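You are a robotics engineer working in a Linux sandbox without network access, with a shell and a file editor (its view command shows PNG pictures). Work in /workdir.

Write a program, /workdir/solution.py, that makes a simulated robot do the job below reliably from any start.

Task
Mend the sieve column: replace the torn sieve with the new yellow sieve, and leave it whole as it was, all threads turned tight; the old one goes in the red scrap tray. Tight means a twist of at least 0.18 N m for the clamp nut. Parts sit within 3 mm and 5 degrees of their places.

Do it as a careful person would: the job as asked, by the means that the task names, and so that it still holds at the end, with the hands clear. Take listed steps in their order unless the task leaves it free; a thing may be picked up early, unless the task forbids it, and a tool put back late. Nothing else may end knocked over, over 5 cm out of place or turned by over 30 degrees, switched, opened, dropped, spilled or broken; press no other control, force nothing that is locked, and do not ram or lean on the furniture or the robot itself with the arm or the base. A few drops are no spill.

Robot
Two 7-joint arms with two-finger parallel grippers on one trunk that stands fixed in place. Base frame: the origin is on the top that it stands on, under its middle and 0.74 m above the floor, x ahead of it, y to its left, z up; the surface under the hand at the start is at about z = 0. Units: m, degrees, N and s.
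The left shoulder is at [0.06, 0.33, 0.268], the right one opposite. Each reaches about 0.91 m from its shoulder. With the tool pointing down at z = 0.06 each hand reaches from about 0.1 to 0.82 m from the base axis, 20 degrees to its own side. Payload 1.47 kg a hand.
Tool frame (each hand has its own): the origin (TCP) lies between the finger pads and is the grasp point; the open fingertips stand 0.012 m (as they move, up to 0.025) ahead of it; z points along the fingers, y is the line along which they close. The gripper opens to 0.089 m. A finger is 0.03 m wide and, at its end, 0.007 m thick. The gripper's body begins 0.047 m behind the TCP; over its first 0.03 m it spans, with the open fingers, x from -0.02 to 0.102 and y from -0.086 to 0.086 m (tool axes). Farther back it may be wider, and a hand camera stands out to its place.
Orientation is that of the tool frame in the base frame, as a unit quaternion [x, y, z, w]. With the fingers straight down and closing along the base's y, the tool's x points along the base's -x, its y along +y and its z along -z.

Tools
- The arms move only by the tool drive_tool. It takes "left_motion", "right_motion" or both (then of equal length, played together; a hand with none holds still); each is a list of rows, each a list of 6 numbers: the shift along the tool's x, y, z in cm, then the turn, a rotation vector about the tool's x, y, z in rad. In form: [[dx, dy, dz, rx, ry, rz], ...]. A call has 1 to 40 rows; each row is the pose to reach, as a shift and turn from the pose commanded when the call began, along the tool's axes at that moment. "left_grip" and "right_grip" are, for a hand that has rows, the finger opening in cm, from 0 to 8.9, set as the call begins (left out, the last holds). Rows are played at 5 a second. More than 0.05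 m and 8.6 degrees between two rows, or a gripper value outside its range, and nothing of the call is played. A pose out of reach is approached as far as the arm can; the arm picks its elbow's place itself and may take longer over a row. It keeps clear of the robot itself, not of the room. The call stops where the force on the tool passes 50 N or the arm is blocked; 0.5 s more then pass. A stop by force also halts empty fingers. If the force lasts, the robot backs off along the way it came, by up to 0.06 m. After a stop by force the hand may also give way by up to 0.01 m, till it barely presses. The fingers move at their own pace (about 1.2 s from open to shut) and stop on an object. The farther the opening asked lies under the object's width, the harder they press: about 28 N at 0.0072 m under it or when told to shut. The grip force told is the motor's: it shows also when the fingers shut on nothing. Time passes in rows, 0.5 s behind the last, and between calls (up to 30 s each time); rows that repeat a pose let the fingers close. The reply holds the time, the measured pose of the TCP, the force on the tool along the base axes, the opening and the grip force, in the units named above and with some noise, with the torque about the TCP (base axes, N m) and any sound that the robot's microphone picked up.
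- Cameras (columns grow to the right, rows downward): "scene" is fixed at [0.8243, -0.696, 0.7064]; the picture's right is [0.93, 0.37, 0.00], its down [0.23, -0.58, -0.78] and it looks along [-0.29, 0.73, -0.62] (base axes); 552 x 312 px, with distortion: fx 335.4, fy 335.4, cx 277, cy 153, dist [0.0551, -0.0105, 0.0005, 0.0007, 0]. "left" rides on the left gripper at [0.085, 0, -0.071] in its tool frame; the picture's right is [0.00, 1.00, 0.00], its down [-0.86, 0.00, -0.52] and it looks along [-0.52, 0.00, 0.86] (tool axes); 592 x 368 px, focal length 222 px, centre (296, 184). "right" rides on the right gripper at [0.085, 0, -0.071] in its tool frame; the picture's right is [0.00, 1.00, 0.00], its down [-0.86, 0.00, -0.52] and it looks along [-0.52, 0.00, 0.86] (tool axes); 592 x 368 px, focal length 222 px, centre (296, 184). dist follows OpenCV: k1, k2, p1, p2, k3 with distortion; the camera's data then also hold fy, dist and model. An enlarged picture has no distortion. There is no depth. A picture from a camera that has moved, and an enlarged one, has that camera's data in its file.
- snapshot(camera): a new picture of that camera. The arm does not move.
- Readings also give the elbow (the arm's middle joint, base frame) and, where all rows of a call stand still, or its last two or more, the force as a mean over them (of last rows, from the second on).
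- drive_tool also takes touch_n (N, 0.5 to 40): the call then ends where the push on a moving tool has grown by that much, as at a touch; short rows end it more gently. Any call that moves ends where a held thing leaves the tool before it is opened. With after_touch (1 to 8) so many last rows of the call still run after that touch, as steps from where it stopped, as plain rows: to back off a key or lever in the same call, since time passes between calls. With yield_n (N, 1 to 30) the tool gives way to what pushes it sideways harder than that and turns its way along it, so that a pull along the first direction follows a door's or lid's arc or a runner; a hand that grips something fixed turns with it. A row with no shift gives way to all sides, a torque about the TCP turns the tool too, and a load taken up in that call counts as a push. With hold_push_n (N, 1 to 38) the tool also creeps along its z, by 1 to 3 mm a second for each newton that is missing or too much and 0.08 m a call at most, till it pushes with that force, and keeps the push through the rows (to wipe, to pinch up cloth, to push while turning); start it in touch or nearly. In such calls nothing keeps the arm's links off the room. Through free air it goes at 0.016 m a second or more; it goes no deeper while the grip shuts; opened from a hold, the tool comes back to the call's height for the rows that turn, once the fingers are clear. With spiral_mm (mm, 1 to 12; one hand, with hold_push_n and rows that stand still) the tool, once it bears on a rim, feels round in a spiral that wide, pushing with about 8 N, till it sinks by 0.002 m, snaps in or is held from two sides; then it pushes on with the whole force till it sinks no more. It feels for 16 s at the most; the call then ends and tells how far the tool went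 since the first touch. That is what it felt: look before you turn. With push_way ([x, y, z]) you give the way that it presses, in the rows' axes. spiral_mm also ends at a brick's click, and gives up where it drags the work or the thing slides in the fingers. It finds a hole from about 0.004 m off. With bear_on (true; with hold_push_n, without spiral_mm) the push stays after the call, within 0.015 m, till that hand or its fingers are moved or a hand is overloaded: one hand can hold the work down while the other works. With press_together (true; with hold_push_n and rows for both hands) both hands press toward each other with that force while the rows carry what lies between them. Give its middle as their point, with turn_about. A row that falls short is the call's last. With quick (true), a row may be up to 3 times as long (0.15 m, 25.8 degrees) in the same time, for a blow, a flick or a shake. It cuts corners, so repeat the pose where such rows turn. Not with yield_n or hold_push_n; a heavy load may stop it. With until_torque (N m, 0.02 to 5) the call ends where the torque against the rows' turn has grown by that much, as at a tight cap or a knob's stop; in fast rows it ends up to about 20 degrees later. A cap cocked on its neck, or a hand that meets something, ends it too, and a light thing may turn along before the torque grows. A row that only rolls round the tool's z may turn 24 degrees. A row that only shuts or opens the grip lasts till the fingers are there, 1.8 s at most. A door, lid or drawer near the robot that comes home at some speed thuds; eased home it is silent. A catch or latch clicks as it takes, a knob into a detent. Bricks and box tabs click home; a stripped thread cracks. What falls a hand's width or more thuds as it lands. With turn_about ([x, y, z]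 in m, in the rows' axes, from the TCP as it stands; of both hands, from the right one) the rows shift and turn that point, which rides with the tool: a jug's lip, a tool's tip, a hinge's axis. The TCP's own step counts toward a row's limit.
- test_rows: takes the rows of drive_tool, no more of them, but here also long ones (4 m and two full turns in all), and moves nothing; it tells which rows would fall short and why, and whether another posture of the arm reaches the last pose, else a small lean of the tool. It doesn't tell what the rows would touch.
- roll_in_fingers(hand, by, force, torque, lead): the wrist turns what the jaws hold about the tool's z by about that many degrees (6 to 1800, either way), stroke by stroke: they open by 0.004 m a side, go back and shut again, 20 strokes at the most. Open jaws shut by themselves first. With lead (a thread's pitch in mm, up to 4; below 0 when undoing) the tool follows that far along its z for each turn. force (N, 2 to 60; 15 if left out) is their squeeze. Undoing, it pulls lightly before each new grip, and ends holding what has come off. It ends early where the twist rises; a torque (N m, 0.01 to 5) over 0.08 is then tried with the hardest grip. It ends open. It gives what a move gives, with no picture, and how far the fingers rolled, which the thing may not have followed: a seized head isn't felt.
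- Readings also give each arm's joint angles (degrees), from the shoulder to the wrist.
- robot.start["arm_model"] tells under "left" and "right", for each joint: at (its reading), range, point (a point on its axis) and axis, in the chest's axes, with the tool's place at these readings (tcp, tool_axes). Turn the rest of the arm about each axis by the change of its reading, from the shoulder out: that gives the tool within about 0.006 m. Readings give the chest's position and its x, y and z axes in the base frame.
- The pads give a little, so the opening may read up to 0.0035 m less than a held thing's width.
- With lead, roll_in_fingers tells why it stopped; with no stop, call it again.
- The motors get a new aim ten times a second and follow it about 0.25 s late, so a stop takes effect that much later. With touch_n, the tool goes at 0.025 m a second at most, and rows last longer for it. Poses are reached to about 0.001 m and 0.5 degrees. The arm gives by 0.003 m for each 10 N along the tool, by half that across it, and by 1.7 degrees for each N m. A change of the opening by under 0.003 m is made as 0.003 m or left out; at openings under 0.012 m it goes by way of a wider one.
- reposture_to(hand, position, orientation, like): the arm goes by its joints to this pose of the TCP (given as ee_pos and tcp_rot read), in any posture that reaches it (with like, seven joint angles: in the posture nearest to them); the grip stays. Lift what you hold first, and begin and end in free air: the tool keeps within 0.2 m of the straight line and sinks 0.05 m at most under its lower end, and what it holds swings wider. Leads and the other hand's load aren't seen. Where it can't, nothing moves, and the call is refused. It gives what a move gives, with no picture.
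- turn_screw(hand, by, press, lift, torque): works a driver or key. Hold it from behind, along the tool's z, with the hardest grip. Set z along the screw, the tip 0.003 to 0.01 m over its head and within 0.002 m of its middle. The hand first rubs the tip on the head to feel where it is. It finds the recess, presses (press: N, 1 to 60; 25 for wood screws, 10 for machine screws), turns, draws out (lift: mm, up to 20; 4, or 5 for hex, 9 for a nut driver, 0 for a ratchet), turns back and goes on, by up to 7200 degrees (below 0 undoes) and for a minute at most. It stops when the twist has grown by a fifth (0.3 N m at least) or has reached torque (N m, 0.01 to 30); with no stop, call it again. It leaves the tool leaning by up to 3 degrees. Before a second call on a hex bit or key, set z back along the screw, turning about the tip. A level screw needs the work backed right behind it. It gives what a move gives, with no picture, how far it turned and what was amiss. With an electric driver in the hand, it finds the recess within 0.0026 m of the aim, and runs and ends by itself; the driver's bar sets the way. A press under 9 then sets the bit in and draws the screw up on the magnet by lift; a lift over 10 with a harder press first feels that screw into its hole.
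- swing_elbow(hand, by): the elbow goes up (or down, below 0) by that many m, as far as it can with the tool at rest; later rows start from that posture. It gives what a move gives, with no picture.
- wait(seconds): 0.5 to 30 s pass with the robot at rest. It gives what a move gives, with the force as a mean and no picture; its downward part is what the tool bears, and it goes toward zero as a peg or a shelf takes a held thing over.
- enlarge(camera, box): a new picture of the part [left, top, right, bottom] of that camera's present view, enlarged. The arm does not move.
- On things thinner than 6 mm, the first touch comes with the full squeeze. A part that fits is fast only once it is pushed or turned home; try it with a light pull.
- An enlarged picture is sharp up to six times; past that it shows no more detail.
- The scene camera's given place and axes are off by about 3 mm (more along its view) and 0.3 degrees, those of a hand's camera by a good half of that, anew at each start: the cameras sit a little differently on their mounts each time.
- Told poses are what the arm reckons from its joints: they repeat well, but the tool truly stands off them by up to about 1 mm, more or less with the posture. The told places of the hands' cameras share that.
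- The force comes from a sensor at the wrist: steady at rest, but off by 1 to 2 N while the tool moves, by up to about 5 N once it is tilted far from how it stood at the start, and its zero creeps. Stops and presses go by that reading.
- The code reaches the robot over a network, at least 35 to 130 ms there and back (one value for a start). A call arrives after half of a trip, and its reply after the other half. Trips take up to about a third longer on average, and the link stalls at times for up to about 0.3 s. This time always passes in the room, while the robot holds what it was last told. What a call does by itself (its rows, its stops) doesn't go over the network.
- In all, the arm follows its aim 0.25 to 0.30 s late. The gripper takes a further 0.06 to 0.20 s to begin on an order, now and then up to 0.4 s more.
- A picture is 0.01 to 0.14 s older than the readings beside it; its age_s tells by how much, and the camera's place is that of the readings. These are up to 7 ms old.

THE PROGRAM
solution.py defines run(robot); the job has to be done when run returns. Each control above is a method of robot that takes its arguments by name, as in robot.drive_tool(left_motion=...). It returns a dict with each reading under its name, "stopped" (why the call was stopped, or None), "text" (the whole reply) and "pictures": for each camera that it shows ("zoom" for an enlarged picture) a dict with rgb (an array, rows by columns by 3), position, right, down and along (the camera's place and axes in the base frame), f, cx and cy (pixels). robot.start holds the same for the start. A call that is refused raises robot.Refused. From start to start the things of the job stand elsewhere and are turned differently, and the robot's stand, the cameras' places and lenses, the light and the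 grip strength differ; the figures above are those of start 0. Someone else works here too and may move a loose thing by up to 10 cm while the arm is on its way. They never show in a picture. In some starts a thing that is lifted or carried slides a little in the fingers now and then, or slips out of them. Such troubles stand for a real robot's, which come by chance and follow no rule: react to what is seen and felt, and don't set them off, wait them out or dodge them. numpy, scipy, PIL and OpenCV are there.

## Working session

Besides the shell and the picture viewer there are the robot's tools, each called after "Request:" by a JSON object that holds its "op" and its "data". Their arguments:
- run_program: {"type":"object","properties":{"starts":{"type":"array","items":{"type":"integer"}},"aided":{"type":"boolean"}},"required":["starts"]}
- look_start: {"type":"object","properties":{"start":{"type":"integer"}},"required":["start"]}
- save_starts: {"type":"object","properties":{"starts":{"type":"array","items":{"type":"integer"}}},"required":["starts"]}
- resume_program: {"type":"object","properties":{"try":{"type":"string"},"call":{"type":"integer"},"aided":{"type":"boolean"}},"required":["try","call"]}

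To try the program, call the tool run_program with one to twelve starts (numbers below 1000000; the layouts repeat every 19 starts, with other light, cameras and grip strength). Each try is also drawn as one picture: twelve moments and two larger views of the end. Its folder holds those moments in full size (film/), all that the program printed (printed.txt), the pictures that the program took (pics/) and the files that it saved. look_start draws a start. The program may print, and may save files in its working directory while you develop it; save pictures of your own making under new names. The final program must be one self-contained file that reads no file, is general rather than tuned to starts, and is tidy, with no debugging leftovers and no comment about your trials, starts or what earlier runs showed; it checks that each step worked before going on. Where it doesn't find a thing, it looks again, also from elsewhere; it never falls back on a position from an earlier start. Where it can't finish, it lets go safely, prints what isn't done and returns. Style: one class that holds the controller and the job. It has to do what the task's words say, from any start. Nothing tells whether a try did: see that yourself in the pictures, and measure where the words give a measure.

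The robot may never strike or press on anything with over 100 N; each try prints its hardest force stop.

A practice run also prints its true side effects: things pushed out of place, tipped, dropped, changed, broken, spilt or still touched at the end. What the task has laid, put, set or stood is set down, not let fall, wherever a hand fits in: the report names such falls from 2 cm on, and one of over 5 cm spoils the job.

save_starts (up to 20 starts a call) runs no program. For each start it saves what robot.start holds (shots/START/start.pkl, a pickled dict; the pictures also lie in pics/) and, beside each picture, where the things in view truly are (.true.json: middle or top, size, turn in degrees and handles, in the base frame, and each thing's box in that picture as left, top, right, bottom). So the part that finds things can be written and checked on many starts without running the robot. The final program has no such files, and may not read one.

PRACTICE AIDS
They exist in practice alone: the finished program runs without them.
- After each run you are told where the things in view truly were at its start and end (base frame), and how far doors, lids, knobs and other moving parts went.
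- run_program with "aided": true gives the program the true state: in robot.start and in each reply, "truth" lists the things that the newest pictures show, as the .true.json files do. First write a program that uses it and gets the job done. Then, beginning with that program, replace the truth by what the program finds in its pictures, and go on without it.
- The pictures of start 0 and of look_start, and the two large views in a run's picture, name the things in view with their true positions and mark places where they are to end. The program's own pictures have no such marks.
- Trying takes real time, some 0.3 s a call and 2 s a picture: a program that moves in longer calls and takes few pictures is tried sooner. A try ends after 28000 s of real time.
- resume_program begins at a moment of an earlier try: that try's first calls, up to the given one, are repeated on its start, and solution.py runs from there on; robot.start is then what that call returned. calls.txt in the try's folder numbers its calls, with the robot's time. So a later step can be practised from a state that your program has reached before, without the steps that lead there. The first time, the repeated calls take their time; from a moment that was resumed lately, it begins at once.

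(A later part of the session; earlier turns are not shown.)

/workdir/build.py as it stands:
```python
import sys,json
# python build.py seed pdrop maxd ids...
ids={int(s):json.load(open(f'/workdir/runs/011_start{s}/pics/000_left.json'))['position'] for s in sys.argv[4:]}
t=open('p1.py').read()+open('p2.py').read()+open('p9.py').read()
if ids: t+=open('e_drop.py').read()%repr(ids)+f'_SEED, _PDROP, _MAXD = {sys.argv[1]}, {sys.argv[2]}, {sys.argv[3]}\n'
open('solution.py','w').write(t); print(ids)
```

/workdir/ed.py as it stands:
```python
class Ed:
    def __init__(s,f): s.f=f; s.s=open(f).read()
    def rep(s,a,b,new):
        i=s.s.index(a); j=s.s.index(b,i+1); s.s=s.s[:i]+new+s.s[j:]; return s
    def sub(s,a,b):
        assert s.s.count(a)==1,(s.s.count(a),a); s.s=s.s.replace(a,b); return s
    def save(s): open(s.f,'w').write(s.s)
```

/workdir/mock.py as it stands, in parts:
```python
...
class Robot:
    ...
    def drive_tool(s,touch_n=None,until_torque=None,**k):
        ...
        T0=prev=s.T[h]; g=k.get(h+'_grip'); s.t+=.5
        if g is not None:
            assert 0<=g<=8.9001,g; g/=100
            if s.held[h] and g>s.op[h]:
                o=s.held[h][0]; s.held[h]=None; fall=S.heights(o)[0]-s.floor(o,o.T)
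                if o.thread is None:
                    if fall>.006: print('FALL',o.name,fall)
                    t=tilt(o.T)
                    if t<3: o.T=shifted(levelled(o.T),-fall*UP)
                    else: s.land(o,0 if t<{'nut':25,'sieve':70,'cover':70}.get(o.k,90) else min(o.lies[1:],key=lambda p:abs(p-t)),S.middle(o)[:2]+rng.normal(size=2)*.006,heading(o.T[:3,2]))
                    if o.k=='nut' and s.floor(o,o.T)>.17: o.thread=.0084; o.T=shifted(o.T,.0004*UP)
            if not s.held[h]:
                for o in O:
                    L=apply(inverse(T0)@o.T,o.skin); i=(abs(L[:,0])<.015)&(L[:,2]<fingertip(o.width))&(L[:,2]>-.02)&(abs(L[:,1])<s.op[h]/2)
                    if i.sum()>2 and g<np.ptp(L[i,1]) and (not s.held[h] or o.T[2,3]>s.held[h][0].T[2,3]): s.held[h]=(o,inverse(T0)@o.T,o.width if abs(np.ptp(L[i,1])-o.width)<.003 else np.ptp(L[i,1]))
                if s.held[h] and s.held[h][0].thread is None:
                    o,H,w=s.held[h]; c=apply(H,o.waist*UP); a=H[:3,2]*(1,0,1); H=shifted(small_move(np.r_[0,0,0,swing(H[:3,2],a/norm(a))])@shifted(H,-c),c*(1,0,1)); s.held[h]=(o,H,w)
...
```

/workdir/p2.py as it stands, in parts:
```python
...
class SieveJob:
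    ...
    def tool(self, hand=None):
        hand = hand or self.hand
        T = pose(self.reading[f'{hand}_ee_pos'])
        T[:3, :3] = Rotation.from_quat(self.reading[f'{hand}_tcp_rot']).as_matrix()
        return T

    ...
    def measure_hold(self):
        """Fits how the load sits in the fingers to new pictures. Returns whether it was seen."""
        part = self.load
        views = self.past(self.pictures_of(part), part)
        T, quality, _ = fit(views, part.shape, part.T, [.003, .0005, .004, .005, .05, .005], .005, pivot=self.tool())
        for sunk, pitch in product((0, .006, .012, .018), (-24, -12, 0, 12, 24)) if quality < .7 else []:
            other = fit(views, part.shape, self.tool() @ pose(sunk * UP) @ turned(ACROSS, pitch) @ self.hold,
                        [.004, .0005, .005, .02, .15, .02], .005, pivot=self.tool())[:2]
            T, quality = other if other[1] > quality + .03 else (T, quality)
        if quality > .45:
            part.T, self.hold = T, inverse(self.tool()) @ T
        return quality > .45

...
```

```bash
cd /workdir && python - <<'E'
from ed import Ed
e=Ed('p2.py')
e.sub("""[.003, .0005, .004, .005, .05, .005], .005, pivot=self.tool())
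        for sunk, pitch in product((0, .006, .012, .018), (-24, -12, 0, 12, 24)) if quality < .7 else []:""","""[.003, .0005, .004, .005, .005, .005], .005, pivot=self.tool())
        for sunk, pitch in product((0, .006, .012, .018), (0, -12, 12, -24, 24)) if quality < .7 else [(0, 0)]:""")
e.sub("""[.004, .0005, .005, .02, .15, .02], .005, pivot=self.tool())[:2]
            T, quality = other if other[1] > quality + .03 else (T, quality)""","""[.004, .0005, .005, .02, .15, .02], .005, pivot=self.tool())[:2]
            T, quality = other if other[1] > quality + .05 else (T, quality)""")
e.save()
E
python build.py 0 0 0; (python mock.py 1 1 .5 & python mock.py 2 2 .5; wait) 2>&1 | tail
```

```text
{}
Stopped: the hand has no room to take the clamp nut. Not done: screw on the clamp nut, screw on the clamp nut, check on the torn sieve
1 1 t 668 [('clamp n', [-60, -1, 10]), ('clamp n', [156, 11, 0]), ('clamp b', [0, 0, 159]), ('sieve c', [0, 0, 135]), ('red sie', [0, 0, 110]), ('torn si', [0, 0, 4]), ('yellow ', [0, 0, 86])]
Stopped: the hand has no room to take the clamp nut. Not done: screw on the clamp nut, screw on the clamp nut, check on the torn sieve
2 2 t 856 [('clamp n', [-73, -1, 10]), ('clamp n', [121, 23, 14]), ('clamp b', [0, 0, 159]), ('sieve c', [0, 0, 135]), ('red sie', [0, 0, 110]), ('torn si', [0, -13, 34]), ('yellow ', [0, 0, 86])]
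```

```bash
cd /workdir && for d in 1_1 2_2; do grep -E 'measure_hold.*' mk/$d/log.txt | tail -2 | cut -c1-170; done; grep -E 'measure clamp nut' mk/1_1/log.txt | tail -22 | head -9 | cut -c1-150; grep -E -A12 'scrap right torn' mk/2_2/log.txt | tail -16 | cut -c1-170
```

```text
 469 p210  579.5     measure_hold True [-0.7591  0.0148 28.4452] [ 0.0618  0.0002 -0.9981] TRUE d=[-0.1  0.1 -0.4] yaw 38 tilt 0
 471 p211  584.0     measure_hold True [-0.8174  0.0243 28.4464] [ 0.0618  0.     -0.9981] TRUE d=[-0.1  0.  -0.4] yaw 56 tilt 4
 609 p270  759.5     measure_hold True [-0.7086 -0.0118 28.2238] [ 0.0613  0.001  -0.9981] TRUE d=[-0.1 -0.1 -0.3] yaw -119 tilt 0
 611 p271  763.2     measure_hold True [-0.6589  0.0033 28.2284] [ 0.0613  0.0007 -0.9981] TRUE d=[-0.1 -0.  -0.3] yaw -129 tilt 4
 144 p52   236.2   measure clamp nut True <0.4115 0.1944 0.0001 y135.0 t0.0>  TRUE d=[-0.   0.   0.1] yaw 76 tilt 0
 401 p186  491.4    measure clamp nut True <0.6135 -0.0506 -0.0001 y120.0 t0.0>  TRUE d=[-0.   0.  -0.1] yaw -115 tilt 0
 403 p187  492.3     measure clamp nut True <0.6135 -0.0506 0.0000 y120.0 t0.0>  TRUE d=[ 0. -0.  0.] yaw -115 tilt 0
 424 p195  523.1    measure clamp nut True <0.5218 -0.0819 0.0061 y-44.7 t54.2>  TRUE d=[-0.1  0.2 -0.1] yaw 9 tilt 57
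 427 p196  525.4      measure clamp nut True <0.5233 -0.0841 0.0079 y118.5 t52.7>  TRUE d=[ 1.  -1.9  1.9] yaw 9 tilt 57
 439 p199  539.3    measure clamp nut True <0.5370 -0.0859 0.0007 y120.0 t0.0>  TRUE d=[0.  0.1 0.7] yaw -58 tilt 0
 441 p200  541.6     measure clamp nut True <0.5370 -0.0860 0.0000 y120.0 t0.0>  TRUE d=[ 0. -0.  0.] yaw -58 tilt 0
 462 p208  571.8    measure clamp nut True <0.4245 -0.0929 0.0001 y30.0 t0.0>  TRUE d=[ 0.1 -0.   0.1] yaw 38 tilt 0
 464 p209  573.3     measure clamp nut True <0.4244 -0.0929 0.0000 y30.0 t0.0>  TRUE d=[ 0. -0.  0.] yaw 38 tilt 0
 302 p130  422.3    confirm -> True
 303 p131  422.3      fit q0.88 1 [-1.5705  0.6524 -1.6008]
--
 323 p138  440.7  scrap right torn sieve
 324 p139  440.7      fit q0.73 1 [-0.0297  0.1379  0.2025]
 324 p139  440.7   measure torn sieve True <0.4988 -0.3137 0.0344 y164.0 t89.9>  TRUE d=[0.  0.1 0.4] yaw -106 tilt 90
 326 p141  440.7     fit q0.69 2 [-2.0311 -2.0162  0.    ]
 326 p141  440.7  scrap -> True
 326 p141  440.7  put_on right yellow sieve
 327 p141  443.0   travel <0.3300 -0.4200 0.3400 y-127.1 t0.0> [0. 0. 0.] q7 -140 elb 0.50
 328 p141  445.5   travel <0.4760 0.2920 0.0740 y140.2 t0.0> [-0. -0. -0.] q7 -140 elb 0.50
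 329 p142  445.5      fit q0.96 1 [-0.087   3.0762  1.8928]
 329 p142  445.5      fit q0.96 1 [ 0.0598 -0.0468  0.0702]
 329 p142  445.5   measure yellow sieve True <0.4760 0.2950 0.0060 y-0.0 t0.0>  TRUE d=[-0.  0. -0.] yaw 94 tilt 0
 329 p142  445.5   read_label left yellow sieve
 330 p142  446.6    travel <0.5106 0.2662 0.0760 y140.2 t0.0> [ 0.0418  0.0603 -0.063 ] q7 -140 elb 0.50
```

```bash
cd /workdir && sed -i 's/if t<3: o.T=shifted(levelled/if t<6: o.T=shifted(levelled/' mock.py && python build.py 0 .3 3 19 20 21 22 23 28 && python -c "import solution"
```

```text
{19: [0.2858, 0.1267, 0.4613], 20: [0.2432, 0.2135, 0.4527], 21: [0.2986, 0.079, 0.4337], 22: [0.244, 0.2124, 0.4967], 23: [0.296, 0.0897, 0.5123], 28: [0.289, 0.1161, 0.4437]}
```

Request:
{"op": "run_program", "data": {"starts": [19,20,21,22,23,24,25,26,27,28,29,30], "aided": true}}

```text
start 19: the program ran to its end; ended at 2451 s after 829 calls; force stops 0; side effects: none; picture: runs/016_start19/film.png
truly, at the start (base frame, m): sieve clamp middle [0.599, -0.101, 0.091], turned 65.0 degrees; white fines pan middle [0.599, -0.101, 0.029], turned 65.0 degrees; blue sieve middle [0.599, -0.101, 0.053], turned 65.0 degrees; green sieve middle [0.599, -0.101, 0.077], turned 65.0 degrees; yellow sieve middle [0.55, 0.29, 0.021], turned 85.0 degrees; red sieve middle [0.599, -0.101, 0.125], turned 65.0 degrees; sieve cover middle [0.599, -0.101, 0.146], turned 65.0 degrees; clamp bar middle [0.599, -0.101, 0.164], turned 65.0 degrees; clamp nut middle [0.571, -0.161, 0.179], turned 65.0 degrees; clamp nut middle [0.626, -0.041, 0.179], turned 65.0 degrees; torn sieve middle [0.599, -0.101, 0.101], turned 65.0 degrees; red scrap tray top [0.547, -0.3, 0.004], turned 95.0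 degrees; leaflet middle [0.23, -0.013, 0.133], turned 95.0 degrees; drying pan middle [0.31, -0.315, 0.012], turned -79.0 degrees
truly, at the end (base frame, m): sieve clamp middle [0.6, -0.144, 0.091], turned 52.0 degrees; white fines pan middle [0.6, -0.145, 0.029], turned 49.0 degrees; blue sieve middle [0.6, -0.145, 0.053], turned 49.0 degrees; green sieve middle [0.6, -0.145, 0.077], turned 49.0 degrees; yellow sieve middle [0.55, 0.29, 0.021], turned 85.0 degrees; red sieve middle [0.601, -0.144, 0.125], turned 49.0 degrees; sieve cover middle [0.601, -0.145, 0.146], turned 50.0 degrees; clamp bar middle [0.6, -0.145, 0.164], turned 52.0 degrees; clamp nut middle [0.46, -0.099, 0.011], turned -150.0 degrees; clamp nut middle [0.616, 0.068, 0.011], turned -151.0 degrees; torn sieve middle [0.6, -0.145, 0.101], turned 49.0 degrees; red scrap tray top [0.542, -0.319, 0.004], turned 90.0 degrees; drying pan middle [0.31, -0.315, 0.012], turned -79.0 degrees; support block middle [0.169, -0.475, 0.015], turned 178.0 degrees; sieve board middle [0.515, 0.329, 0.007], turned 85.0 degrees; red scrap tray middle [0.542, -0.319, 0.015], turned 90.0 degrees
Stopped: the clamp bar is not to be found. Not done: take off the clamp bar, take off the sieve cover, take off the red sieve, scrap the torn sieve, put on the yellow sieve, put on the red sieve, put on the sieve cover, put on the clamp bar, screw on the clamp nut, screw on the clamp nut, check on the torn sieve

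start 20: the program ran to its end; ended at 1023 s after 541 calls; force stops 0; side effects: sieves nut a on the floor; sieves nut b on the floor; picture: runs/016_start20/film.png
truly, at the start (base frame, m): sieve clamp middle [0.535, 0.098, 0.091], turned 138.0 degrees; white fines pan middle [0.535, 0.098, 0.029], turned 138.0 degrees; blue sieve middle [0.535, 0.098, 0.053], turned 138.0 degrees; green sieve middle [0.535, 0.098, 0.077], turned 138.0 degrees; yellow sieve middle [0.508, 0.324, 0.021], turned 90.0 degrees; red sieve middle [0.535, 0.098, 0.125], turned 138.0 degrees; sieve cover middle [0.535, 0.098, 0.146], turned 138.0 degrees; clamp bar middle [0.535, 0.098, 0.164], turned 138.0 degrees; clamp nut middle [0.584, 0.053, 0.179], turned 138.0 degrees; clamp nut middle [0.486, 0.142, 0.179], turned 138.0 degrees; torn sieve middle [0.535, 0.098, 0.101], turned 138.0 degrees; red scrap tray top [0.493, -0.278, 0.004], turned 85.0 degrees; leaflet middle [0.21, 0.023, 0.133], turned 97.0 degrees; drying pan middle [0.26, -0.265, 0.012], turned -79.0 degrees; red scrap tray middle [0.493, -0.278, 0.015], turned 85.0 degrees; sieve board middle [0.47, 0.36, 0.007], turned 90.0 degrees
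truly, at the end (base frame, m): sieve clamp middle [0.535, 0.098, 0.091], turned 138.0 degrees; white fines pan middle [0.535, 0.097, 0.029], turned 138.0 degrees; blue sieve middle [0.535, 0.097, 0.053], turned 138.0 degrees; green sieve middle [0.535, 0.097, 0.077], turned 138.0 degrees; yellow sieve middle [0.536, 0.097, 0.101], turned 137.0 degrees; red sieve middle [0.535, 0.097, 0.125], turned 138.0 degrees; sieve cover middle [0.535, 0.098, 0.146], turned 137.0 degrees; clamp bar middle [0.536, 0.098, 0.164], turned 137.0 degrees; torn sieve middle [0.496, -0.269, 0.019], turned 98.0 degrees; red scrap tray top [0.493, -0.278, 0.004], turned 85.0 degrees; sieve board middle [0.47, 0.36, 0.007], turned 90.0 degrees; drying pan middle [0.26, -0.265, 0.012], turned -79.0 degrees; support block middle [0.119, -0.425, 0.015], turned 178.0 degrees; red scrap tray middle [0.493, -0.278, 0.015], turned 85.0 degrees
Stopped: the hand has no room to take the clamp nut. Not done: screw on the clamp nut, screw on the clamp nut, check on the torn sieve

start 21: the program ran to its end; ended at 528 s after 307 calls; force stops 1, the hardest at 61 N; side effects: none; picture: runs/016_start21/film.png
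truly, at the start (base frame, m): sieve clamp middle [0.511, -0.116, 0.091], turned 35.0 degrees; white fines pan middle [0.511, -0.116, 0.029], turned 35.0 degrees; blue sieve middle [0.511, -0.116, 0.053], turned 35.0 degrees; green sieve middle [0.511, -0.116, 0.077], turned 35.0 degrees; yellow sieve middle [0.476, 0.295, 0.021], turned 91.0 degrees; red sieve middle [0.511, -0.116, 0.125], turned 35.0 degrees; sieve cover middle [0.511, -0.116, 0.146], turned 35.0 degrees; clamp bar middle [0.511, -0.116, 0.164], turned 35.0 degrees; clamp nut middle [0.458, -0.154, 0.179], turned 35.0 degrees; clamp nut middle [0.565, -0.078, 0.179], turned 35.0 degrees; torn sieve middle [0.511, -0.116, 0.101], turned 35.0 degrees; red scrap tray top [0.486, -0.31, 0.004], turned 74.0 degrees; leaflet middle [0.187, -0.02, 0.133], turned 94.0 degrees; drying pan middle [0.26, -0.315, 0.012], turned -79.0 degrees; red scrap tray middle [0.486, -0.31, 0.015], turned 74.0 degrees; sieve board middle [0.437, 0.33, 0.007], turned 91.0 degrees
truly, at the end (base frame, m): sieve clamp middle [0.514, -0.113, 0.091], turned 36.0 degrees; white fines pan middle [0.514, -0.113, 0.029], turned 30.0 degrees; blue sieve middle [0.513, -0.113, 0.053], turned 30.0 degrees; green sieve middle [0.513, -0.112, 0.077], turned 29.0 degrees; yellow sieve middle [0.476, 0.295, 0.021], turned 91.0 degrees; red sieve middle [0.513, -0.111, 0.125], turned 32.0 degrees; sieve cover middle [0.557, 0.18, 0.012], turned -74.0 degrees; clamp bar middle [0.414, 0.044, 0.005], turned 30.0 degrees; clamp nut middle [0.399, -0.052, 0.011], turned 173.0 degrees; clamp nut middle [0.486, 0.008, 0.011], turned -179.0 degrees; torn sieve middle [0.513, -0.112, 0.101], turned 29.0 degrees; red scrap tray top [0.486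, -0.31, 0.004], turned 74.0 degrees; drying pan middle [0.26, -0.315, 0.012], turned -79.0 degrees; sieve board middle [0.437, 0.33, 0.007], turned 91.0 degrees; red scrap tray middle [0.486, -0.31, 0.015], turned 74.0 degrees; support block middle [0.119, -0.475, 0.015], turned 178.0 degrees
Stopped: the hand fell short of its goal. Not done: take off the red sieve, scrap the torn sieve, put on the yellow sieve, put on the red sieve, put on the sieve cover, put on the clamp bar, screw on the clamp nut, screw on the clamp nut, check on the torn sieve

start 22: the program ran to its end; ended at 832 s after 488 calls; force stops 0; side effects: none; picture: runs/016_start22/film.png
truly, at the start (base frame, m): sieve clamp middle [0.488, 0.15, 0.091], turned 148.0 degrees; white fines pan middle [0.488, 0.15, 0.029], turned 148.0 degrees; blue sieve middle [0.488, 0.15, 0.053], turned 148.0 degrees; green sieve middle [0.488, 0.15, 0.077], turned 148.0 degrees; yellow sieve middle [0.485, 0.357, 0.021], turned 88.0 degrees; red sieve middle [0.488, 0.15, 0.125], turned 148.0 degrees; sieve cover middle [0.488, 0.15, 0.146], turned 148.0 degrees; clamp bar middle [0.488, 0.15, 0.164], turned 148.0 degrees; clamp nut middle [0.544, 0.114, 0.179], turned 148.0 degrees; clamp nut middle [0.433, 0.185, 0.179], turned 148.0 degrees; torn sieve middle [0.488, 0.15, 0.101], turned 148.0 degrees; red scrap tray top [0.501, -0.218, 0.004], turned 110.0 degrees; red scrap tray middle [0.501, -0.218, 0.015], turned 110.0 degrees; drying pan middle [0.26, -0.265, 0.012], turned -79.0 degrees; leaflet middle [0.174, 0.059, 0.133], turned 90.0 degrees
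truly, at the end (base frame, m): sieve clamp middle [0.488, 0.15, 0.091], turned 148.0 degrees; white fines pan middle [0.488, 0.15, 0.029], turned 148.0 degrees; blue sieve middle [0.488, 0.15, 0.053], turned 148.0 degrees; green sieve middle [0.488, 0.15, 0.077], turned 148.0 degrees; yellow sieve middle [0.487, 0.149, 0.101], turned 147.0 degrees; red sieve middle [0.488, 0.149, 0.125], turned 147.0 degrees; sieve cover middle [0.488, 0.149, 0.146], turned 166.0 degrees; clamp bar middle [0.424, 0.044, 0.005], turned 150.0 degrees; clamp nut middle [0.592, 0.02, 0.011], turned -79.0 degrees; clamp nut middle [0.487, -0.124, 0.013], turned -92.0 degrees; torn sieve middle [0.499, -0.219, 0.019], turned 110.0 degrees; red scrap tray top [0.502, -0.22, 0.004], turned 109.0 degrees; sieve board middle [0.448, 0.394, 0.007], turned 88.0 degrees; drying pan middle [0.26, -0.265, 0.012], turned -79.0 degrees; support block middle [0.12, -0.425, 0.015], turned 178.0 degrees; red scrap tray middle [0.502, -0.22, 0.015], turned 109.0 degrees
Stopped: the hand has no room to take the clamp bar. Not done: put on the clamp bar, screw on the clamp nut, screw on the clamp nut, check on the torn sieve

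start 23: the program ran to its end; ended at 762 s after 463 calls; force stops 0; side effects: none; picture: runs/016_start23/film.png
truly, at the start (base frame, m): sieve clamp middle [0.517, -0.131, 0.091], turned 107.0 degrees; white fines pan middle [0.517, -0.131, 0.029], turned 107.0 degrees; blue sieve middle [0.517, -0.131, 0.053], turned 107.0 degrees; green sieve middle [0.517, -0.131, 0.077], turned 107.0 degrees; yellow sieve middle [0.559, 0.186, 0.021], turned 81.0 degrees; red sieve middle [0.517, -0.131, 0.125], turned 107.0 degrees; sieve cover middle [0.517, -0.131, 0.146], turned 107.0 degrees; clamp bar middle [0.517, -0.131, 0.164], turned 107.0 degrees; clamp nut middle [0.536, -0.194, 0.179], turned 107.0 degrees; clamp nut middle [0.497, -0.068, 0.179], turned 107.0 degrees; torn sieve middle [0.517, -0.131, 0.101], turned 107.0 degrees; red scrap tray top [0.529, -0.386, 0.004], turned 97.0 degrees; leaflet middle [0.246, -0.129, 0.133], turned 84.0 degrees
truly, at the end (base frame, m): 
Stopped: the hand has no room to take the clamp bar. Not done: put on the clamp bar, screw on the clamp nut, screw on the clamp nut, check on the torn sieve

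start 24: the program ran to its end; ended at 909 s after 548 calls; force stops 0; side effects: none; picture: runs/016_start24/film.png
truly, at the start (base frame, m): sieve clamp middle [0.56, 0.015, 0.091], turned 132.0 degrees; white fines pan middle [0.56, 0.015, 0.029], turned 132.0 degrees; blue sieve middle [0.56, 0.015, 0.053], turned 132.0 degrees; green sieve middle [0.56, 0.015, 0.077], turned 132.0 degrees; yellow sieve middle [0.549, 0.315, 0.021], turned 93.0 degrees; red sieve middle [0.56, 0.015, 0.125], turned 132.0 degrees; sieve cover middle [0.56, 0.015, 0.146], turned 132.0 degrees; clamp bar middle [0.56, 0.015, 0.164], turned 132.0 degrees; clamp nut middle [0.604, -0.034, 0.179], turned 132.0 degrees; clamp nut middle [0.516, 0.064, 0.179], turned 132.0 degrees; torn sieve middle [0.56, 0.015, 0.101], turned 132.0 degrees; red scrap tray top [0.529, -0.271, 0.004], turned 104.0 degrees; leaflet middle [0.218, -0.017, 0.133], turned 84.0 degrees; drying pan middle [0.31, -0.315, 0.012], turned -79.0 degrees; red scrap tray middle [0.529, -0.271, 0.015], turned 104.0 degrees
truly, at the end (base frame, m): sieve clamp middle [0.56, 0.015, 0.091], turned 132.0 degrees; white fines pan middle [0.56, 0.015, 0.029], turned 132.0 degrees; blue sieve middle [0.56, 0.015, 0.053], turned 132.0 degrees; green sieve middle [0.56, 0.015, 0.077], turned 132.0 degrees; yellow sieve middle [0.56, 0.015, 0.101], turned 131.0 degrees; red sieve middle [0.56, 0.015, 0.125], turned 132.0 degrees; sieve cover middle [0.559, 0.015, 0.146], turned 147.0 degrees; clamp bar middle [0.56, 0.014, 0.164], turned 132.0 degrees; clamp nut middle [0.604, -0.034, 0.179], turned -132.0 degrees; clamp nut middle [0.516, 0.064, 0.179], turned -126.0 degrees; torn sieve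 middle [0.53, -0.272, 0.019], turned 102.0 degrees; red scrap tray top [0.529, -0.271, 0.004], turned 104.0 degrees; drying pan middle [0.31, -0.315, 0.012], turned -79.0 degrees; support block middle [0.169, -0.475, 0.015], turned 178.0 degrees; sieve board middle [0.509, 0.349, 0.007], turned 93.0 degrees; red scrap tray middle [0.529, -0.271, 0.015], turned 104.0 degrees

start 25: the program ran to its end; ended at 922 s after 547 calls; force stops 0; side effects: none; picture: runs/016_start25/film.png
truly, at the start (base frame, m): sieve clamp middle [0.556, -0.067, 0.091], turned 140.0 degrees; white fines pan middle [0.556, -0.067, 0.029], turned 140.0 degrees; blue sieve middle [0.556, -0.067, 0.053], turned 140.0 degrees; green sieve middle [0.556, -0.067, 0.077], turned 140.0 degrees; yellow sieve middle [0.531, 0.298, 0.021], turned 91.0 degrees; red sieve middle [0.556, -0.067, 0.125], turned 140.0 degrees; sieve cover middle [0.556, -0.067, 0.146], turned 140.0 degrees; clamp bar middle [0.556, -0.067, 0.164], turned 140.0 degrees; clamp nut middle [0.606, -0.109, 0.179], turned 140.0 degrees; clamp nut middle [0.505, -0.025, 0.179], turned 140.0 degrees; torn sieve middle [0.556, -0.067, 0.101], turned 140.0 degrees; red scrap tray top [0.525, -0.283, 0.004], turned 58.0 degrees; leaflet middle [0.252, -0.016, 0.133], turned 84.0 degrees; drying pan middle [0.31, -0.315, 0.012], turned -79.0 degrees; red scrap tray middle [0.525, -0.283, 0.015], turned 58.0 degrees
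truly, at the end (base frame, m): sieve clamp middle [0.556, -0.067, 0.091], turned 140.0 degrees; white fines pan middle [0.556, -0.067, 0.029], turned 140.0 degrees; blue sieve middle [0.556, -0.067, 0.053], turned 140.0 degrees; green sieve middle [0.556, -0.067, 0.077], turned 140.0 degrees; yellow sieve middle [0.556, -0.067, 0.101], turned 141.0 degrees; red sieve middle [0.556, -0.067, 0.125], turned 140.0 degrees; sieve cover middle [0.556, -0.067, 0.146], turned 139.0 degrees; clamp bar middle [0.556, -0.067, 0.164], turned 140.0 degrees; clamp nut middle [0.606, -0.109, 0.179], turned -119.0 degrees; clamp nut middle [0.505, -0.025, 0.179], turned -76.0 degrees; torn sieve middle [0.524, -0.283, 0.019], turned 116.0 degrees; red scrap tray top [0.525, -0.283, 0.004], turned 58.0 degrees; drying pan middle [0.31, -0.315, 0.012], turned -79.0 degrees; support block middle [0.169, -0.475, 0.015], turned 178.0 degrees; sieve board middle [0.492, 0.333, 0.007], turned 91.0 degrees; red scrap tray middle [0.525, -0.283, 0.015], turned 58.0 degrees

start 26: the program ran to its end; ended at 672 s after 402 calls; force stops 0; side effects: none; picture: runs/016_start26/film.png
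truly, at the start (base frame, m): sieve clamp middle [0.57, 0.05, 0.091], turned 97.0 degrees; white fines pan middle [0.57, 0.05, 0.029], turned 97.0 degrees; blue sieve middle [0.57, 0.05, 0.053], turned 97.0 degrees; green sieve middle [0.57, 0.05, 0.077], turned 97.0 degrees; yellow sieve middle [0.554, 0.31, 0.021], turned 92.0 degrees; red sieve middle [0.57, 0.05, 0.125], turned 97.0 degrees; sieve cover middle [0.57, 0.05, 0.146], turned 97.0 degrees; clamp bar middle [0.57, 0.05, 0.164], turned 97.0 degrees; clamp nut middle [0.578, -0.016, 0.179], turned 97.0 degrees; clamp nut middle [0.562, 0.115, 0.179], turned 97.0 degrees; torn sieve middle [0.57, 0.05, 0.101], turned 97.0 degrees; red scrap tray top [0.527, -0.322, 0.004], turned 104.0 degrees; leaflet middle [0.239, -0.017, 0.133], turned 88.0 degrees
truly, at the end (base frame, m): sieve clamp middle [0.571, 0.05, 0.091], turned 97.0 degrees; white fines pan middle [0.571, 0.05, 0.029], turned 97.0 degrees; blue sieve middle [0.571, 0.05, 0.053], turned 97.0 degrees; green sieve middle [0.571, 0.05, 0.077], turned 97.0 degrees; yellow sieve middle [0.572, 0.05, 0.101], turned 96.0 degrees; red sieve middle [0.572, 0.05, 0.125], turned 97.0 degrees; sieve cover middle [0.496, -0.136, 0.012], turned 72.0 degrees; clamp bar middle [0.448, 0.009, 0.005], turned 90.0 degrees; clamp nut middle [0.58, -0.124, 0.011], turned -138.0 degrees; clamp nut middle [0.46, 0.176, 0.011], turned -105.0 degrees; torn sieve middle [0.518, -0.296, 0.019], turned 59.0 degrees; red scrap tray top [0.527, -0.322, 0.004], turned 104.0 degrees; drying pan middle [0.31, -0.315, 0.012], turned -79.0 degrees; support block middle [0.169, -0.475, 0.015], turned 178.0 degrees; sieve board middle [0.514, 0.345, 0.007], turned 92.0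 degrees; red scrap tray middle [0.527, -0.322, 0.015], turned 104.0 degrees
Stopped: the hand fell short of its goal. Not done: put on the sieve cover, put on the clamp bar, screw on the clamp nut, screw on the clamp nut, check on the torn sieve

start 27: the program ran to its end; ended at 876 s after 526 calls; force stops 0; side effects: none; picture: runs/016_start27/film.png
truly, at the start (base frame, m): sieve clamp middle [0.489, -0.108, 0.091], turned 99.0 degrees; white fines pan middle [0.489, -0.108, 0.029], turned 99.0 degrees; blue sieve middle [0.489, -0.108, 0.053], turned 99.0 degrees; green sieve middle [0.489, -0.108, 0.077], turned 99.0 degrees; yellow sieve middle [0.557, 0.296, 0.021], turned 90.0 degrees; red sieve middle [0.489, -0.108, 0.125], turned 99.0 degrees; sieve cover middle [0.489, -0.108, 0.146], turned 99.0 degrees; clamp bar middle [0.489, -0.108, 0.164], turned 99.0 degrees; clamp nut middle [0.499, -0.174, 0.179], turned 99.0 degrees; clamp nut middle [0.479, -0.043, 0.179], turned 99.0 degrees; torn sieve middle [0.489, -0.108, 0.101], turned 99.0 degrees; red scrap tray top [0.511, -0.31, 0.004], turned 93.0 degrees; leaflet middle [0.246, -0.001, 0.133], turned 94.0 degrees; drying pan middle [0.31, -0.315, 0.012], turned -79.0 degrees; red scrap tray middle [0.511, -0.31, 0.015], turned 93.0 degrees; support block middle [0.169, -0.475, 0.015], turned 178.0 degrees
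truly, at the end (base frame, m): sieve clamp middle [0.488, -0.108, 0.091], turned 98.0 degrees; white fines pan middle [0.489, -0.109, 0.029], turned 98.0 degrees; blue sieve middle [0.489, -0.109, 0.053], turned 98.0 degrees; green sieve middle [0.489, -0.109, 0.077], turned 98.0 degrees; yellow sieve middle [0.489, -0.109, 0.101], turned 98.0 degrees; red sieve middle [0.489, -0.109, 0.125], turned 98.0 degrees; sieve cover middle [0.489, -0.109, 0.146], turned 83.0 degrees; clamp bar middle [0.488, -0.109, 0.164], turned 98.0 degrees; clamp nut middle [0.498, -0.174, 0.179], turned -165.0 degrees; clamp nut middle [0.479, -0.043, 0.179], turned -140.0 degrees; torn sieve middle [0.51, -0.315, 0.019], turned 79.0 degrees; red scrap tray top [0.511, -0.31, 0.004], turned 93.0 degrees; drying pan middle [0.31, -0.315, 0.012], turned -79.0 degrees; support block middle [0.169, -0.475, 0.015], turned 178.0 degrees; red scrap tray middle [0.511, -0.31, 0.015], turned 93.0 degrees; sieve board middle [0.518, 0.332, 0.007], turned 90.0 degrees

start 28: the program ran to its end; ended at 789 s after 339 calls; force stops 0; side effects: none; picture: runs/016_start28/film.png
truly, at the start (base frame, m): sieve clamp middle [0.476, -0.01, 0.091], turned 131.0 degrees; white fines pan middle [0.476, -0.01, 0.029], turned 131.0 degrees; blue sieve middle [0.476, -0.01, 0.053], turned 131.0 degrees; green sieve middle [0.476, -0.01, 0.077], turned 131.0 degrees; yellow sieve middle [0.555, 0.231, 0.021], turned 89.0 degrees; red sieve middle [0.476, -0.01, 0.125], turned 131.0 degrees; sieve cover middle [0.476, -0.01, 0.146], turned 131.0 degrees; clamp bar middle [0.476, -0.01, 0.164], turned 131.0 degrees; clamp nut middle [0.52, -0.06, 0.179], turned 131.0 degrees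; clamp nut middle [0.433, 0.04, 0.179], turned 131.0 degrees; torn sieve middle [0.476, -0.01, 0.101], turned 131.0 degrees; red scrap tray top [0.519, -0.372, 0.004], turned 74.0 degrees; leaflet middle [0.228, -0.059, 0.133], turned 89.0 degrees; sieve board middle [0.517, 0.268, 0.007], turned 89.0 degrees
truly, at the end (base frame, m): sieve clamp middle [0.477, -0.01, 0.091], turned 131.0 degrees; white fines pan middle [0.476, -0.01, 0.029], turned 131.0 degrees; blue sieve middle [0.476, -0.01, 0.053], turned 131.0 degrees; green sieve middle [0.476, -0.01, 0.077], turned 131.0 degrees; yellow sieve middle [0.555, 0.231, 0.021], turned 89.0 degrees; red sieve middle [0.476, -0.01, 0.125], turned 131.0 degrees; sieve cover middle [0.477, -0.011, 0.146], turned 130.0 degrees; clamp bar middle [0.46, -0.173, 0.005], turned 150.0 degrees; clamp nut middle [0.616, 0.007, 0.011], turned -78.0 degrees; clamp nut middle [0.544, 0.091, 0.011], turned -80.0 degrees; torn sieve middle [0.476, -0.01, 0.101], turned 131.0 degrees; red scrap tray top [0.519, -0.372, 0.004], turned 74.0 degrees; drying pan middle [0.31, -0.365, 0.012], turned -79.0 degrees; support block middle [0.169, -0.525, 0.015], turned 178.0 degrees; red scrap tray middle [0.519, -0.372, 0.015], turned 74.0 degrees; sieve board middle [0.517, 0.268, 0.007], turned 89.0 degrees
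Stopped: the red sieve is not to be found. Not done: take off the red sieve, scrap the torn sieve, put on the yellow sieve, put on the red sieve, put on the sieve cover, put on the clamp bar, screw on the clamp nut, screw on the clamp nut, check on the torn sieve

start 29: the program ran to its end; ended at 1014 s after 586 calls; force stops 0; side effects: none; picture: runs/016_start29/film.png
truly, at the start (base frame, m): sieve clamp middle [0.444, -0.053, 0.091], turned 74.0 degrees; white fines pan middle [0.444, -0.053, 0.029], turned 74.0 degrees; blue sieve middle [0.444, -0.053, 0.053], turned 74.0 degrees; green sieve middle [0.444, -0.053, 0.077], turned 74.0 degrees; yellow sieve middle [0.543, 0.31, 0.021], turned 96.0 degrees; red sieve middle [0.444, -0.053, 0.125], turned 74.0 degrees; sieve cover middle [0.444, -0.053, 0.146], turned 74.0 degrees; clamp bar middle [0.444, -0.053, 0.164], turned 74.0 degrees; clamp nut middle [0.426, -0.116, 0.179], turned 74.0 degrees; clamp nut middle [0.463, 0.011, 0.179], turned 74.0 degrees; torn sieve middle [0.444, -0.053, 0.101], turned 74.0 degrees; red scrap tray top [0.526, -0.284, 0.004], turned 115.0 degrees; leaflet middle [0.22, -0.028, 0.133], turned 85.0 degrees; drying pan middle [0.31, -0.315, 0.012], turned -79.0 degrees
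truly, at the end (base frame, m): sieve clamp middle [0.445, -0.053, 0.091], turned 74.0 degrees; white fines pan middle [0.445, -0.053, 0.029], turned 74.0 degrees; blue sieve middle [0.445, -0.053, 0.053], turned 74.0 degrees; green sieve middle [0.445, -0.053, 0.077], turned 74.0 degrees; yellow sieve middle [0.445, -0.053, 0.101], turned 74.0 degrees; red sieve middle [0.445, -0.053, 0.125], turned 74.0 degrees; sieve cover middle [0.445, -0.053, 0.146], turned 81.0 degrees; clamp bar middle [0.445, -0.053, 0.164], turned 74.0 degrees; clamp nut middle [0.426, -0.116, 0.179], turned 176.0 degrees; clamp nut middle [0.463, 0.011, 0.179], turned -164.0 degrees; torn sieve middle [0.528, -0.281, 0.019], turned 39.0 degrees; red scrap tray top [0.526, -0.284, 0.004], turned 115.0 degrees; drying pan middle [0.31, -0.315, 0.012], turned -79.0 degrees; support block middle [0.17, -0.475, 0.015], turned 178.0 degrees; sieve board middle [0.502, 0.342, 0.007], turned 96.0 degrees; red scrap tray middle [0.526, -0.284, 0.015], turned 115.0 degrees

start 30: the program ran to its end; ended at 1074 s after 597 calls; force stops 0; side effects: none; picture: runs/016_start30/film.png
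truly, at the start (base frame, m): sieve clamp middle [0.459, -0.075, 0.091], turned 22.0 degrees; white fines pan middle [0.459, -0.075, 0.029], turned 22.0 degrees; blue sieve middle [0.459, -0.075, 0.053], turned 22.0 degrees; green sieve middle [0.459, -0.075, 0.077], turned 22.0 degrees; yellow sieve middle [0.532, 0.305, 0.021], turned 86.0 degrees; red sieve middle [0.459, -0.075, 0.125], turned 22.0 degrees; sieve cover middle [0.459, -0.075, 0.146], turned 22.0 degrees; clamp bar middle [0.459, -0.075, 0.164], turned 22.0 degrees; clamp nut middle [0.397, -0.099, 0.179], turned 22.0 degrees; clamp nut middle [0.52, -0.05, 0.179], turned 22.0 degrees; torn sieve middle [0.459, -0.075, 0.101], turned 22.0 degrees; red scrap tray top [0.536, -0.313, 0.004], turned 101.0 degrees; leaflet middle [0.224, -0.028, 0.133], turned 87.0 degrees; drying pan middle [0.31, -0.315, 0.012], turned -79.0 degrees
truly, at the end (base frame, m): sieve clamp middle [0.457, -0.073, 0.091], turned 19.0 degrees; white fines pan middle [0.457, -0.073, 0.029], turned 19.0 degrees; blue sieve middle [0.457, -0.073, 0.053], turned 19.0 degrees; green sieve middle [0.457, -0.073, 0.077], turned 19.0 degrees; yellow sieve middle [0.457, -0.073, 0.101], turned 20.0 degrees; red sieve middle [0.457, -0.073, 0.125], turned 19.0 degrees; sieve cover middle [0.457, -0.072, 0.146], turned 22.0 degrees; clamp bar middle [0.457, -0.073, 0.164], turned 19.0 degrees; clamp nut middle [0.394, -0.095, 0.179], turned 125.0 degrees; clamp nut middle [0.519, -0.052, 0.179], turned 139.0 degrees; torn sieve middle [0.536, -0.316, 0.019], turned -3.0 degrees; red scrap tray top [0.536, -0.313, 0.004], turned 101.0 degrees; drying pan middle [0.31, -0.315, 0.012], turned -79.0 degrees; support block middle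 [0.17, -0.475, 0.015], turned 178.0 degrees; sieve board middle [0.497, 0.343, 0.007], turned 86.0 degrees; red scrap tray middle [0.536, -0.313, 0.015], turned 101.0 degrees
```

```bash
cd /workdir; for s in 19 20 21 22 23 24 25 26 27 28 29 30; do echo "== $s $(tail -1 runs/016_start$s/log.txt)"; grep -E '!!|INDUCED|HEARD|STOP' runs/016_start$s/log.txt | grep -v 'torque grew' | cut -c1-150 | awk '{k=$0; sub(/^ *[0-9]+ p[0-9]+ +[0-9.]+ +/,"",k); if (k!=p) print; p=k}' | sed 's/  */ /g' | head -9; done
```

```text
== 19  829 p352 2451.2  END real 3687 cpu 861
 165 p62 343.2 INDUCED DROP clamp bar <0.5984 -0.1022 0.2041 y65.8 t0.2>
 166 p62 344.7 !! travel the clamp bar slipped out of the fingers
 268 p110 698.2 !! travel the hand fell short of its goal
== 20  541 p248 1022.6  END real 1946 cpu 280
 73 p29 147.4 INDUCED DROP clamp nut <0.6044 -0.0641 0.2048 y120.1 t0.1>
 74 p29 147.4 HEARD : thud, thud, thud, thud
 74 p29 149.0 !! travel the clamp nut slipped out of the fingers
 228 p92 569.1 INDUCED DROP clamp nut <0.4119 0.2005 0.1826 y134.8 t0.2>
 229 p92 569.1 HEARD : thud, thud
 229 p92 570.5 !! travel the clamp nut slipped out of the fingers
 295 p127 691.6 INDUCED DROP sieve cover <0.5343 0.0977 0.1860 y137.6 t0.0>
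 296 p127 693.0 !! travel the sieve cover slipped out of the fingers
 516 p236 954.9 !! plan_turn the hand has no room to take the clamp nut
== 21  307 p121  528.0  END real 1457 cpu 54
 194 p80 380.3 INDUCED DROP sieve cover <0.5554 -0.0075 0.2047 y42.2 t0.1>
 195 p80 380.3 HEARD : thud
 195 p80 381.8 !! travel the sieve cover slipped out of the fingers
 215 p87 429.5 !! travel the hand fell short of its goal
 247 p101 454.8 STOP stopped in row 3 (left hand): the force on the tool passed its limit at 61 N (the readings are from 
 247 p101 457.2 !! travel stopped in row 3 (left hand): the force on the tool passed its limit at 61 N (the readings are from after the stop); th
 252 p101 464.6 !! travel the hand fell short of its goal
== 22  488 p220  831.8  END real 1682 cpu 143
 136 p48 287.6 INDUCED DROP clamp nut <0.4274 0.1641 0.2049 y145.4 t0.1>
 137 p48 287.6 HEARD : thud
 137 p48 289.0 !! travel the clamp nut slipped out of the fingers
 321 p138 594.5 INDUCED DROP red sieve <0.3878 -0.0406 0.1724 y120.3 t0.5>
 322 p138 594.5 HEARD : thud
 322 p138 595.9 !! travel the red sieve slipped out of the fingers
 377 p164 684.0 INDUCED DROP sieve cover <0.5915 0.2233 0.1503 y164.8 t0.1>
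 378 p164 684.0 HEARD : thud
 378 p164 685.7 !! travel the sieve cover slipped out of the fingers
== 23  463 p213  762.5  END real 1635 cpu 126
 164 p65 320.7 INDUCED DROP clamp bar <0.5293 -0.1099 0.2058 y112.1 t0.3>
 165 p65 322.1 !! travel the clamp bar slipped out of the fingers
 235 p98 442.7 INDUCED DROP torn sieve <0.5167 -0.1299 0.1654 y107.8 t0.3>
 236 p98 444.1 !! travel the torn sieve slipped out of the fingers
 380 p171 633.5 INDUCED DROP clamp bar <0.6665 -0.0159 0.1436 y40.5 t0.3>
 381 p171 633.5 HEARD : thud
 381 p171 634.9 !! travel the clamp bar slipped out of the fingers
 398 p180 683.0 !! plan_turn the hand has no room to take the clamp bar
== 24  548 p243  908.8  END real 2260 cpu 79
== 25  547 p244  922.2  END real 2258 cpu 81
== 26  402 p154  672.3  END real 1475 cpu 81
 324 p142 554.2 !! travel the hand fell short of its goal
== 27  526 p230  876.1  END real 2230 cpu 64
== 28  339 p150  789.0  END real 1672 cpu 239
 184 p74 344.3 INDUCED DROP sieve cover <0.4768 -0.0090 0.1643 y130.6 t0.2>
 185 p74 345.9 !! travel the sieve cover slipped out of the fingers
== 29  586 p261 1013.9  END real 2347 cpu 104
== 30  597 p262 1073.7  END real 2537 cpu 101
 258 p107 470.1 STOP stopped in row 7 (left hand): the held thing left the tool; the commanded pose is now the measured o
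 258 p107 470.1 HEARD : thud
 258 p107 473.0 !! travel the yellow sieve slipped out of the fingers
 285 p118 528.0 STOP stopped in row 5 (left hand): the held thing left the tool; the commanded pose is now the measured o
 285 p118 530.3 !! travel the yellow sieve slipped out of the fingers
```

```bash
cd /workdir && grep -v '  fit q' runs/016_start26/log.txt | awk '$1>=312 && $1<=335' | sed 's/  */ /g' | cut -c1-170; sed -n '318,330p' runs/016_start26/calls.txt | cut -c1-200
```

```text
 312 p136 543.7 lower -0.0005873 [0.3, 0.7, 0.4] [1.1154 0.6795]
 312 p136 543.7 release left
 314 p136 547.0 put_on -> False
 314 p136 547.0 put_on left red sieve
 317 p139 547.0 measure_clamp <0.5711 0.0497 0.0000 y97.3 t0.0> TRUE d=[ 0.1 -0.3 0. ] yaw 97.0 tilt 0 
 318 p140 547.0 measure red sieve True <0.5721 0.0503 0.1094 y97.4 t0.0> seated TRUE d=[ 0.1 0.3 -0.6] yaw 97.0 tilt 0
 318 p140 547.0 read_label left red sieve
 319 p140 549.9 travel <0.6150 0.0638 0.1794 y-162.6 t0.0> [ 0.7013 0.5984 -0.1281] q7 66.8 elb 0.44
 320 p141 549.9 measure red sieve True <0.5719 0.0504 0.1091 y97.4 t0.0> seated TRUE d=[-0.1 0.4 -0.9] yaw 97.0 tilt 0
 321 p142 549.9 put_on -> True
 321 p142 549.9 put_on left sieve cover
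 324 p142 554.2 !! travel the hand fell short of its goal
 324 p142 554.2 let_go left
 326 p142 557.2 put_on left sieve cover
 327 p143 557.2 measure sieve cover True <0.4977 -0.1352 0.0008 y75.2 t0.0> TRUE d=[1.7 0.8 0.3] yaw 72.0 tilt 0
 327 p143 557.2 plan -> (<0.4977 -0.1352 0.0363 y-172.7 t0.0>,<0.5711 0.0497 0.1350 y97.3 t0.0>)
 327 p143 557.2 take left sieve cover <0.4977 -0.1352 0.0363 y-172.7 t0.0> 0.026
 330 p143 561.4 !! travel the hand fell short of its goal
 330 p143 561.4 let_go left
 332 p143 564.6 put_on left sieve cover
 333 p144 564.6 measure sieve cover True <0.4976 -0.1351 0.0009 y75.2 t0.0> TRUE d=[1.6 0.9 0.4] yaw 72.0 tilt 0
 333 p144 564.6 plan -> (<0.4976 -0.1351 0.0364 y-172.7 t0.0>,<0.5711 0.0497 0.1350 y97.3 t0.0>)
 333 p144 564.6 take left sieve cover <0.4976 -0.1351 0.0364 y-172.7 t0.0> 0.026
318 547.6 s enlarge
319 549.9 s drive_tool
320 550.0 s enlarge
321 550.2 s enlarge
322 552.5 s drive_tool
323 553.4 s drive_tool
324 554.2 s drive_tool
325 556.2 s drive_tool
326 557.2 s drive_tool
327 557.3 s enlarge
328 559.8 s drive_tool
329 560.6 s drive_tool
330 561.4 s drive_tool
```

```bash
cd /workdir && grep -v '  fit q' runs/016_start21/log.txt | awk '$1>=205 && $1<=256' | sed 's/  */ /g' | cut -c1-170
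```

```text
 205 p84 401.5 suspects 482 [21, 29, 16, 16, 15, 30, 29, 13] [[0.557, 0.18, 0.012]]
 205 p84 401.5 confirm right sieve cover <0.5640 0.1600 0.0270 y-0.0 t0.0>
 206 p84 409.6 travel <0.3300 -0.4200 0.3400 y-78.4 t0.0> [ 1.3 -1.1 0. ] q7 -117.8 elb 0.53
 208 p84 413.9 travel <0.5640 0.1600 0.0955 y-171.6 t0.0> [ 0.2 -0.5 -0.1] q7 59.4 elb 0.46
 209 p85 413.9 recognise (<0.5575 0.1804 0.0018 y0.0 t0.2>,0.92) TRUE d=[0.5 0.3 1.3] yaw -74.0 tilt 0
 210 p85 419.4 travel <0.5575 0.1803 0.0933 y-81.6 t0.0> [0.3687 0.0535 0.126 ] q7 139.5 elb 0.50
 211 p86 419.4 recognise (<0.5571 0.1804 0.0011 y60.0 t0.3>,0.9282) TRUE d=[0.2 0.5 0.6] yaw -74.0 tilt 0
 211 p86 419.4 confirm -> True
 212 p87 419.4 measure sieve cover True <0.5572 0.1809 0.0017 y60.0 t0.0> TRUE d=[0.2 0.9 1.2] yaw -74.0 tilt 0
 212 p87 419.4 take_off -> True
 212 p87 419.4 take_off left red sieve
 215 p87 429.5 !! travel the hand fell short of its goal
 215 p87 429.5 let_go left
 217 p87 432.3 take_off left red sieve
 220 p90 432.3 measure_clamp <0.5141 -0.1134 0.0000 y35.8 t0.0> TRUE d=[ 0.1 -0.4 0. ] yaw 36.0 tilt 0 
 221 p91 432.3 measure red sieve True <0.5140 -0.1131 0.1104 y35.8 t0.0> seated TRUE d=[ 0. -0.1 0.4] yaw 36.0 tilt 0
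 221 p91 432.3 plan -> (<0.5140 -0.1131 0.1399 y-114.2 t0.0>,<0.5800 0.0560 0.0000 y45.0 t0.0>)
 221 p91 432.3 take left red sieve <0.5140 -0.1131 0.1399 y-114.2 t0.0> 0.06
 224 p91 437.0 !! travel the hand fell short of its goal
 224 p91 437.0 let_go left
 226 p91 439.8 take_off left red sieve
 229 p94 439.8 measure_clamp <0.5142 -0.1131 0.0000 y35.8 t0.0> TRUE d=[ 0.2 -0.1 0. ] yaw 36.0 tilt 0 
 230 p95 439.8 measure red sieve True <0.5141 -0.1130 0.1103 y35.8 t0.0> seated TRUE d=[ 0.1 -0. 0.3] yaw 36.0 tilt 0
 230 p95 439.8 plan -> (<0.5141 -0.1130 0.1398 y-114.2 t0.0>,<0.5800 0.0560 0.0000 y45.0 t0.0>)
 230 p95 439.8 take left red sieve <0.5141 -0.1130 0.1398 y-114.2 t0.0> 0.06
 233 p95 444.4 !! travel the hand fell short of its goal
 233 p95 444.4 let_go left
 235 p95 447.4 take_off left red sieve
 237 p97 447.4 measure_clamp <0.5143 -0.1133 0.0000 y35.7 t0.0> TRUE d=[ 0.3 -0.3 0. ] yaw 36.0 tilt 0 
 238 p98 447.4 measure red sieve True <0.5139 -0.1130 0.1103 y35.7 t0.0> seated TRUE d=[-0.1 -0. 0.3] yaw 35.0 tilt 0
 238 p98 447.4 plan -> (<0.5139 -0.1130 0.1398 y-114.3 t0.0>,<0.5800 0.0560 0.0000 y45.0 t0.0>)
 238 p98 447.4 take left red sieve <0.5139 -0.1130 0.1398 y-114.3 t0.0> 0.06
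 241 p98 451.8 !! travel the hand fell short of its goal
 241 p98 451.8 let_go left
 243 p98 454.8 take_off left red sieve
 245 p100 454.8 measure_clamp <0.5143 -0.1136 0.0000 y35.2 t0.0> TRUE d=[ 0.3 -0.6 -1. ] yaw 36.0 tilt 0 
 246 p101 454.8 measure red sieve True <0.5143 -0.1138 0.1104 y35.2 t0.0> seated TRUE d=[ 0.3 -0.8 0.4] yaw 34.0 tilt 0
 246 p101 454.8 plan -> (<0.5143 -0.1138 0.1399 y-114.8 t0.0>,<0.5800 0.0560 0.0000 y45.0 t0.0>)
 246 p101 454.8 take left red sieve <0.5143 -0.1138 0.1399 y-114.8 t0.0> 0.06
 247 p101 454.8 STOP stopped in row 3 (left hand): the force on the tool passed its limit at 61 N (the readings are from 
 247 p101 457.2 !! travel stopped in row 3 (left hand): the force on the tool passed its limit at 61 N (the readings are from after the stop); the
 247 p101 457.2 let_go left
 249 p101 461.8 take_off left red sieve
 252 p101 464.6 !! travel the hand fell short of its goal
 252 p101 464.6 let_go left
 254 p101 467.6 take_off left red sieve
```

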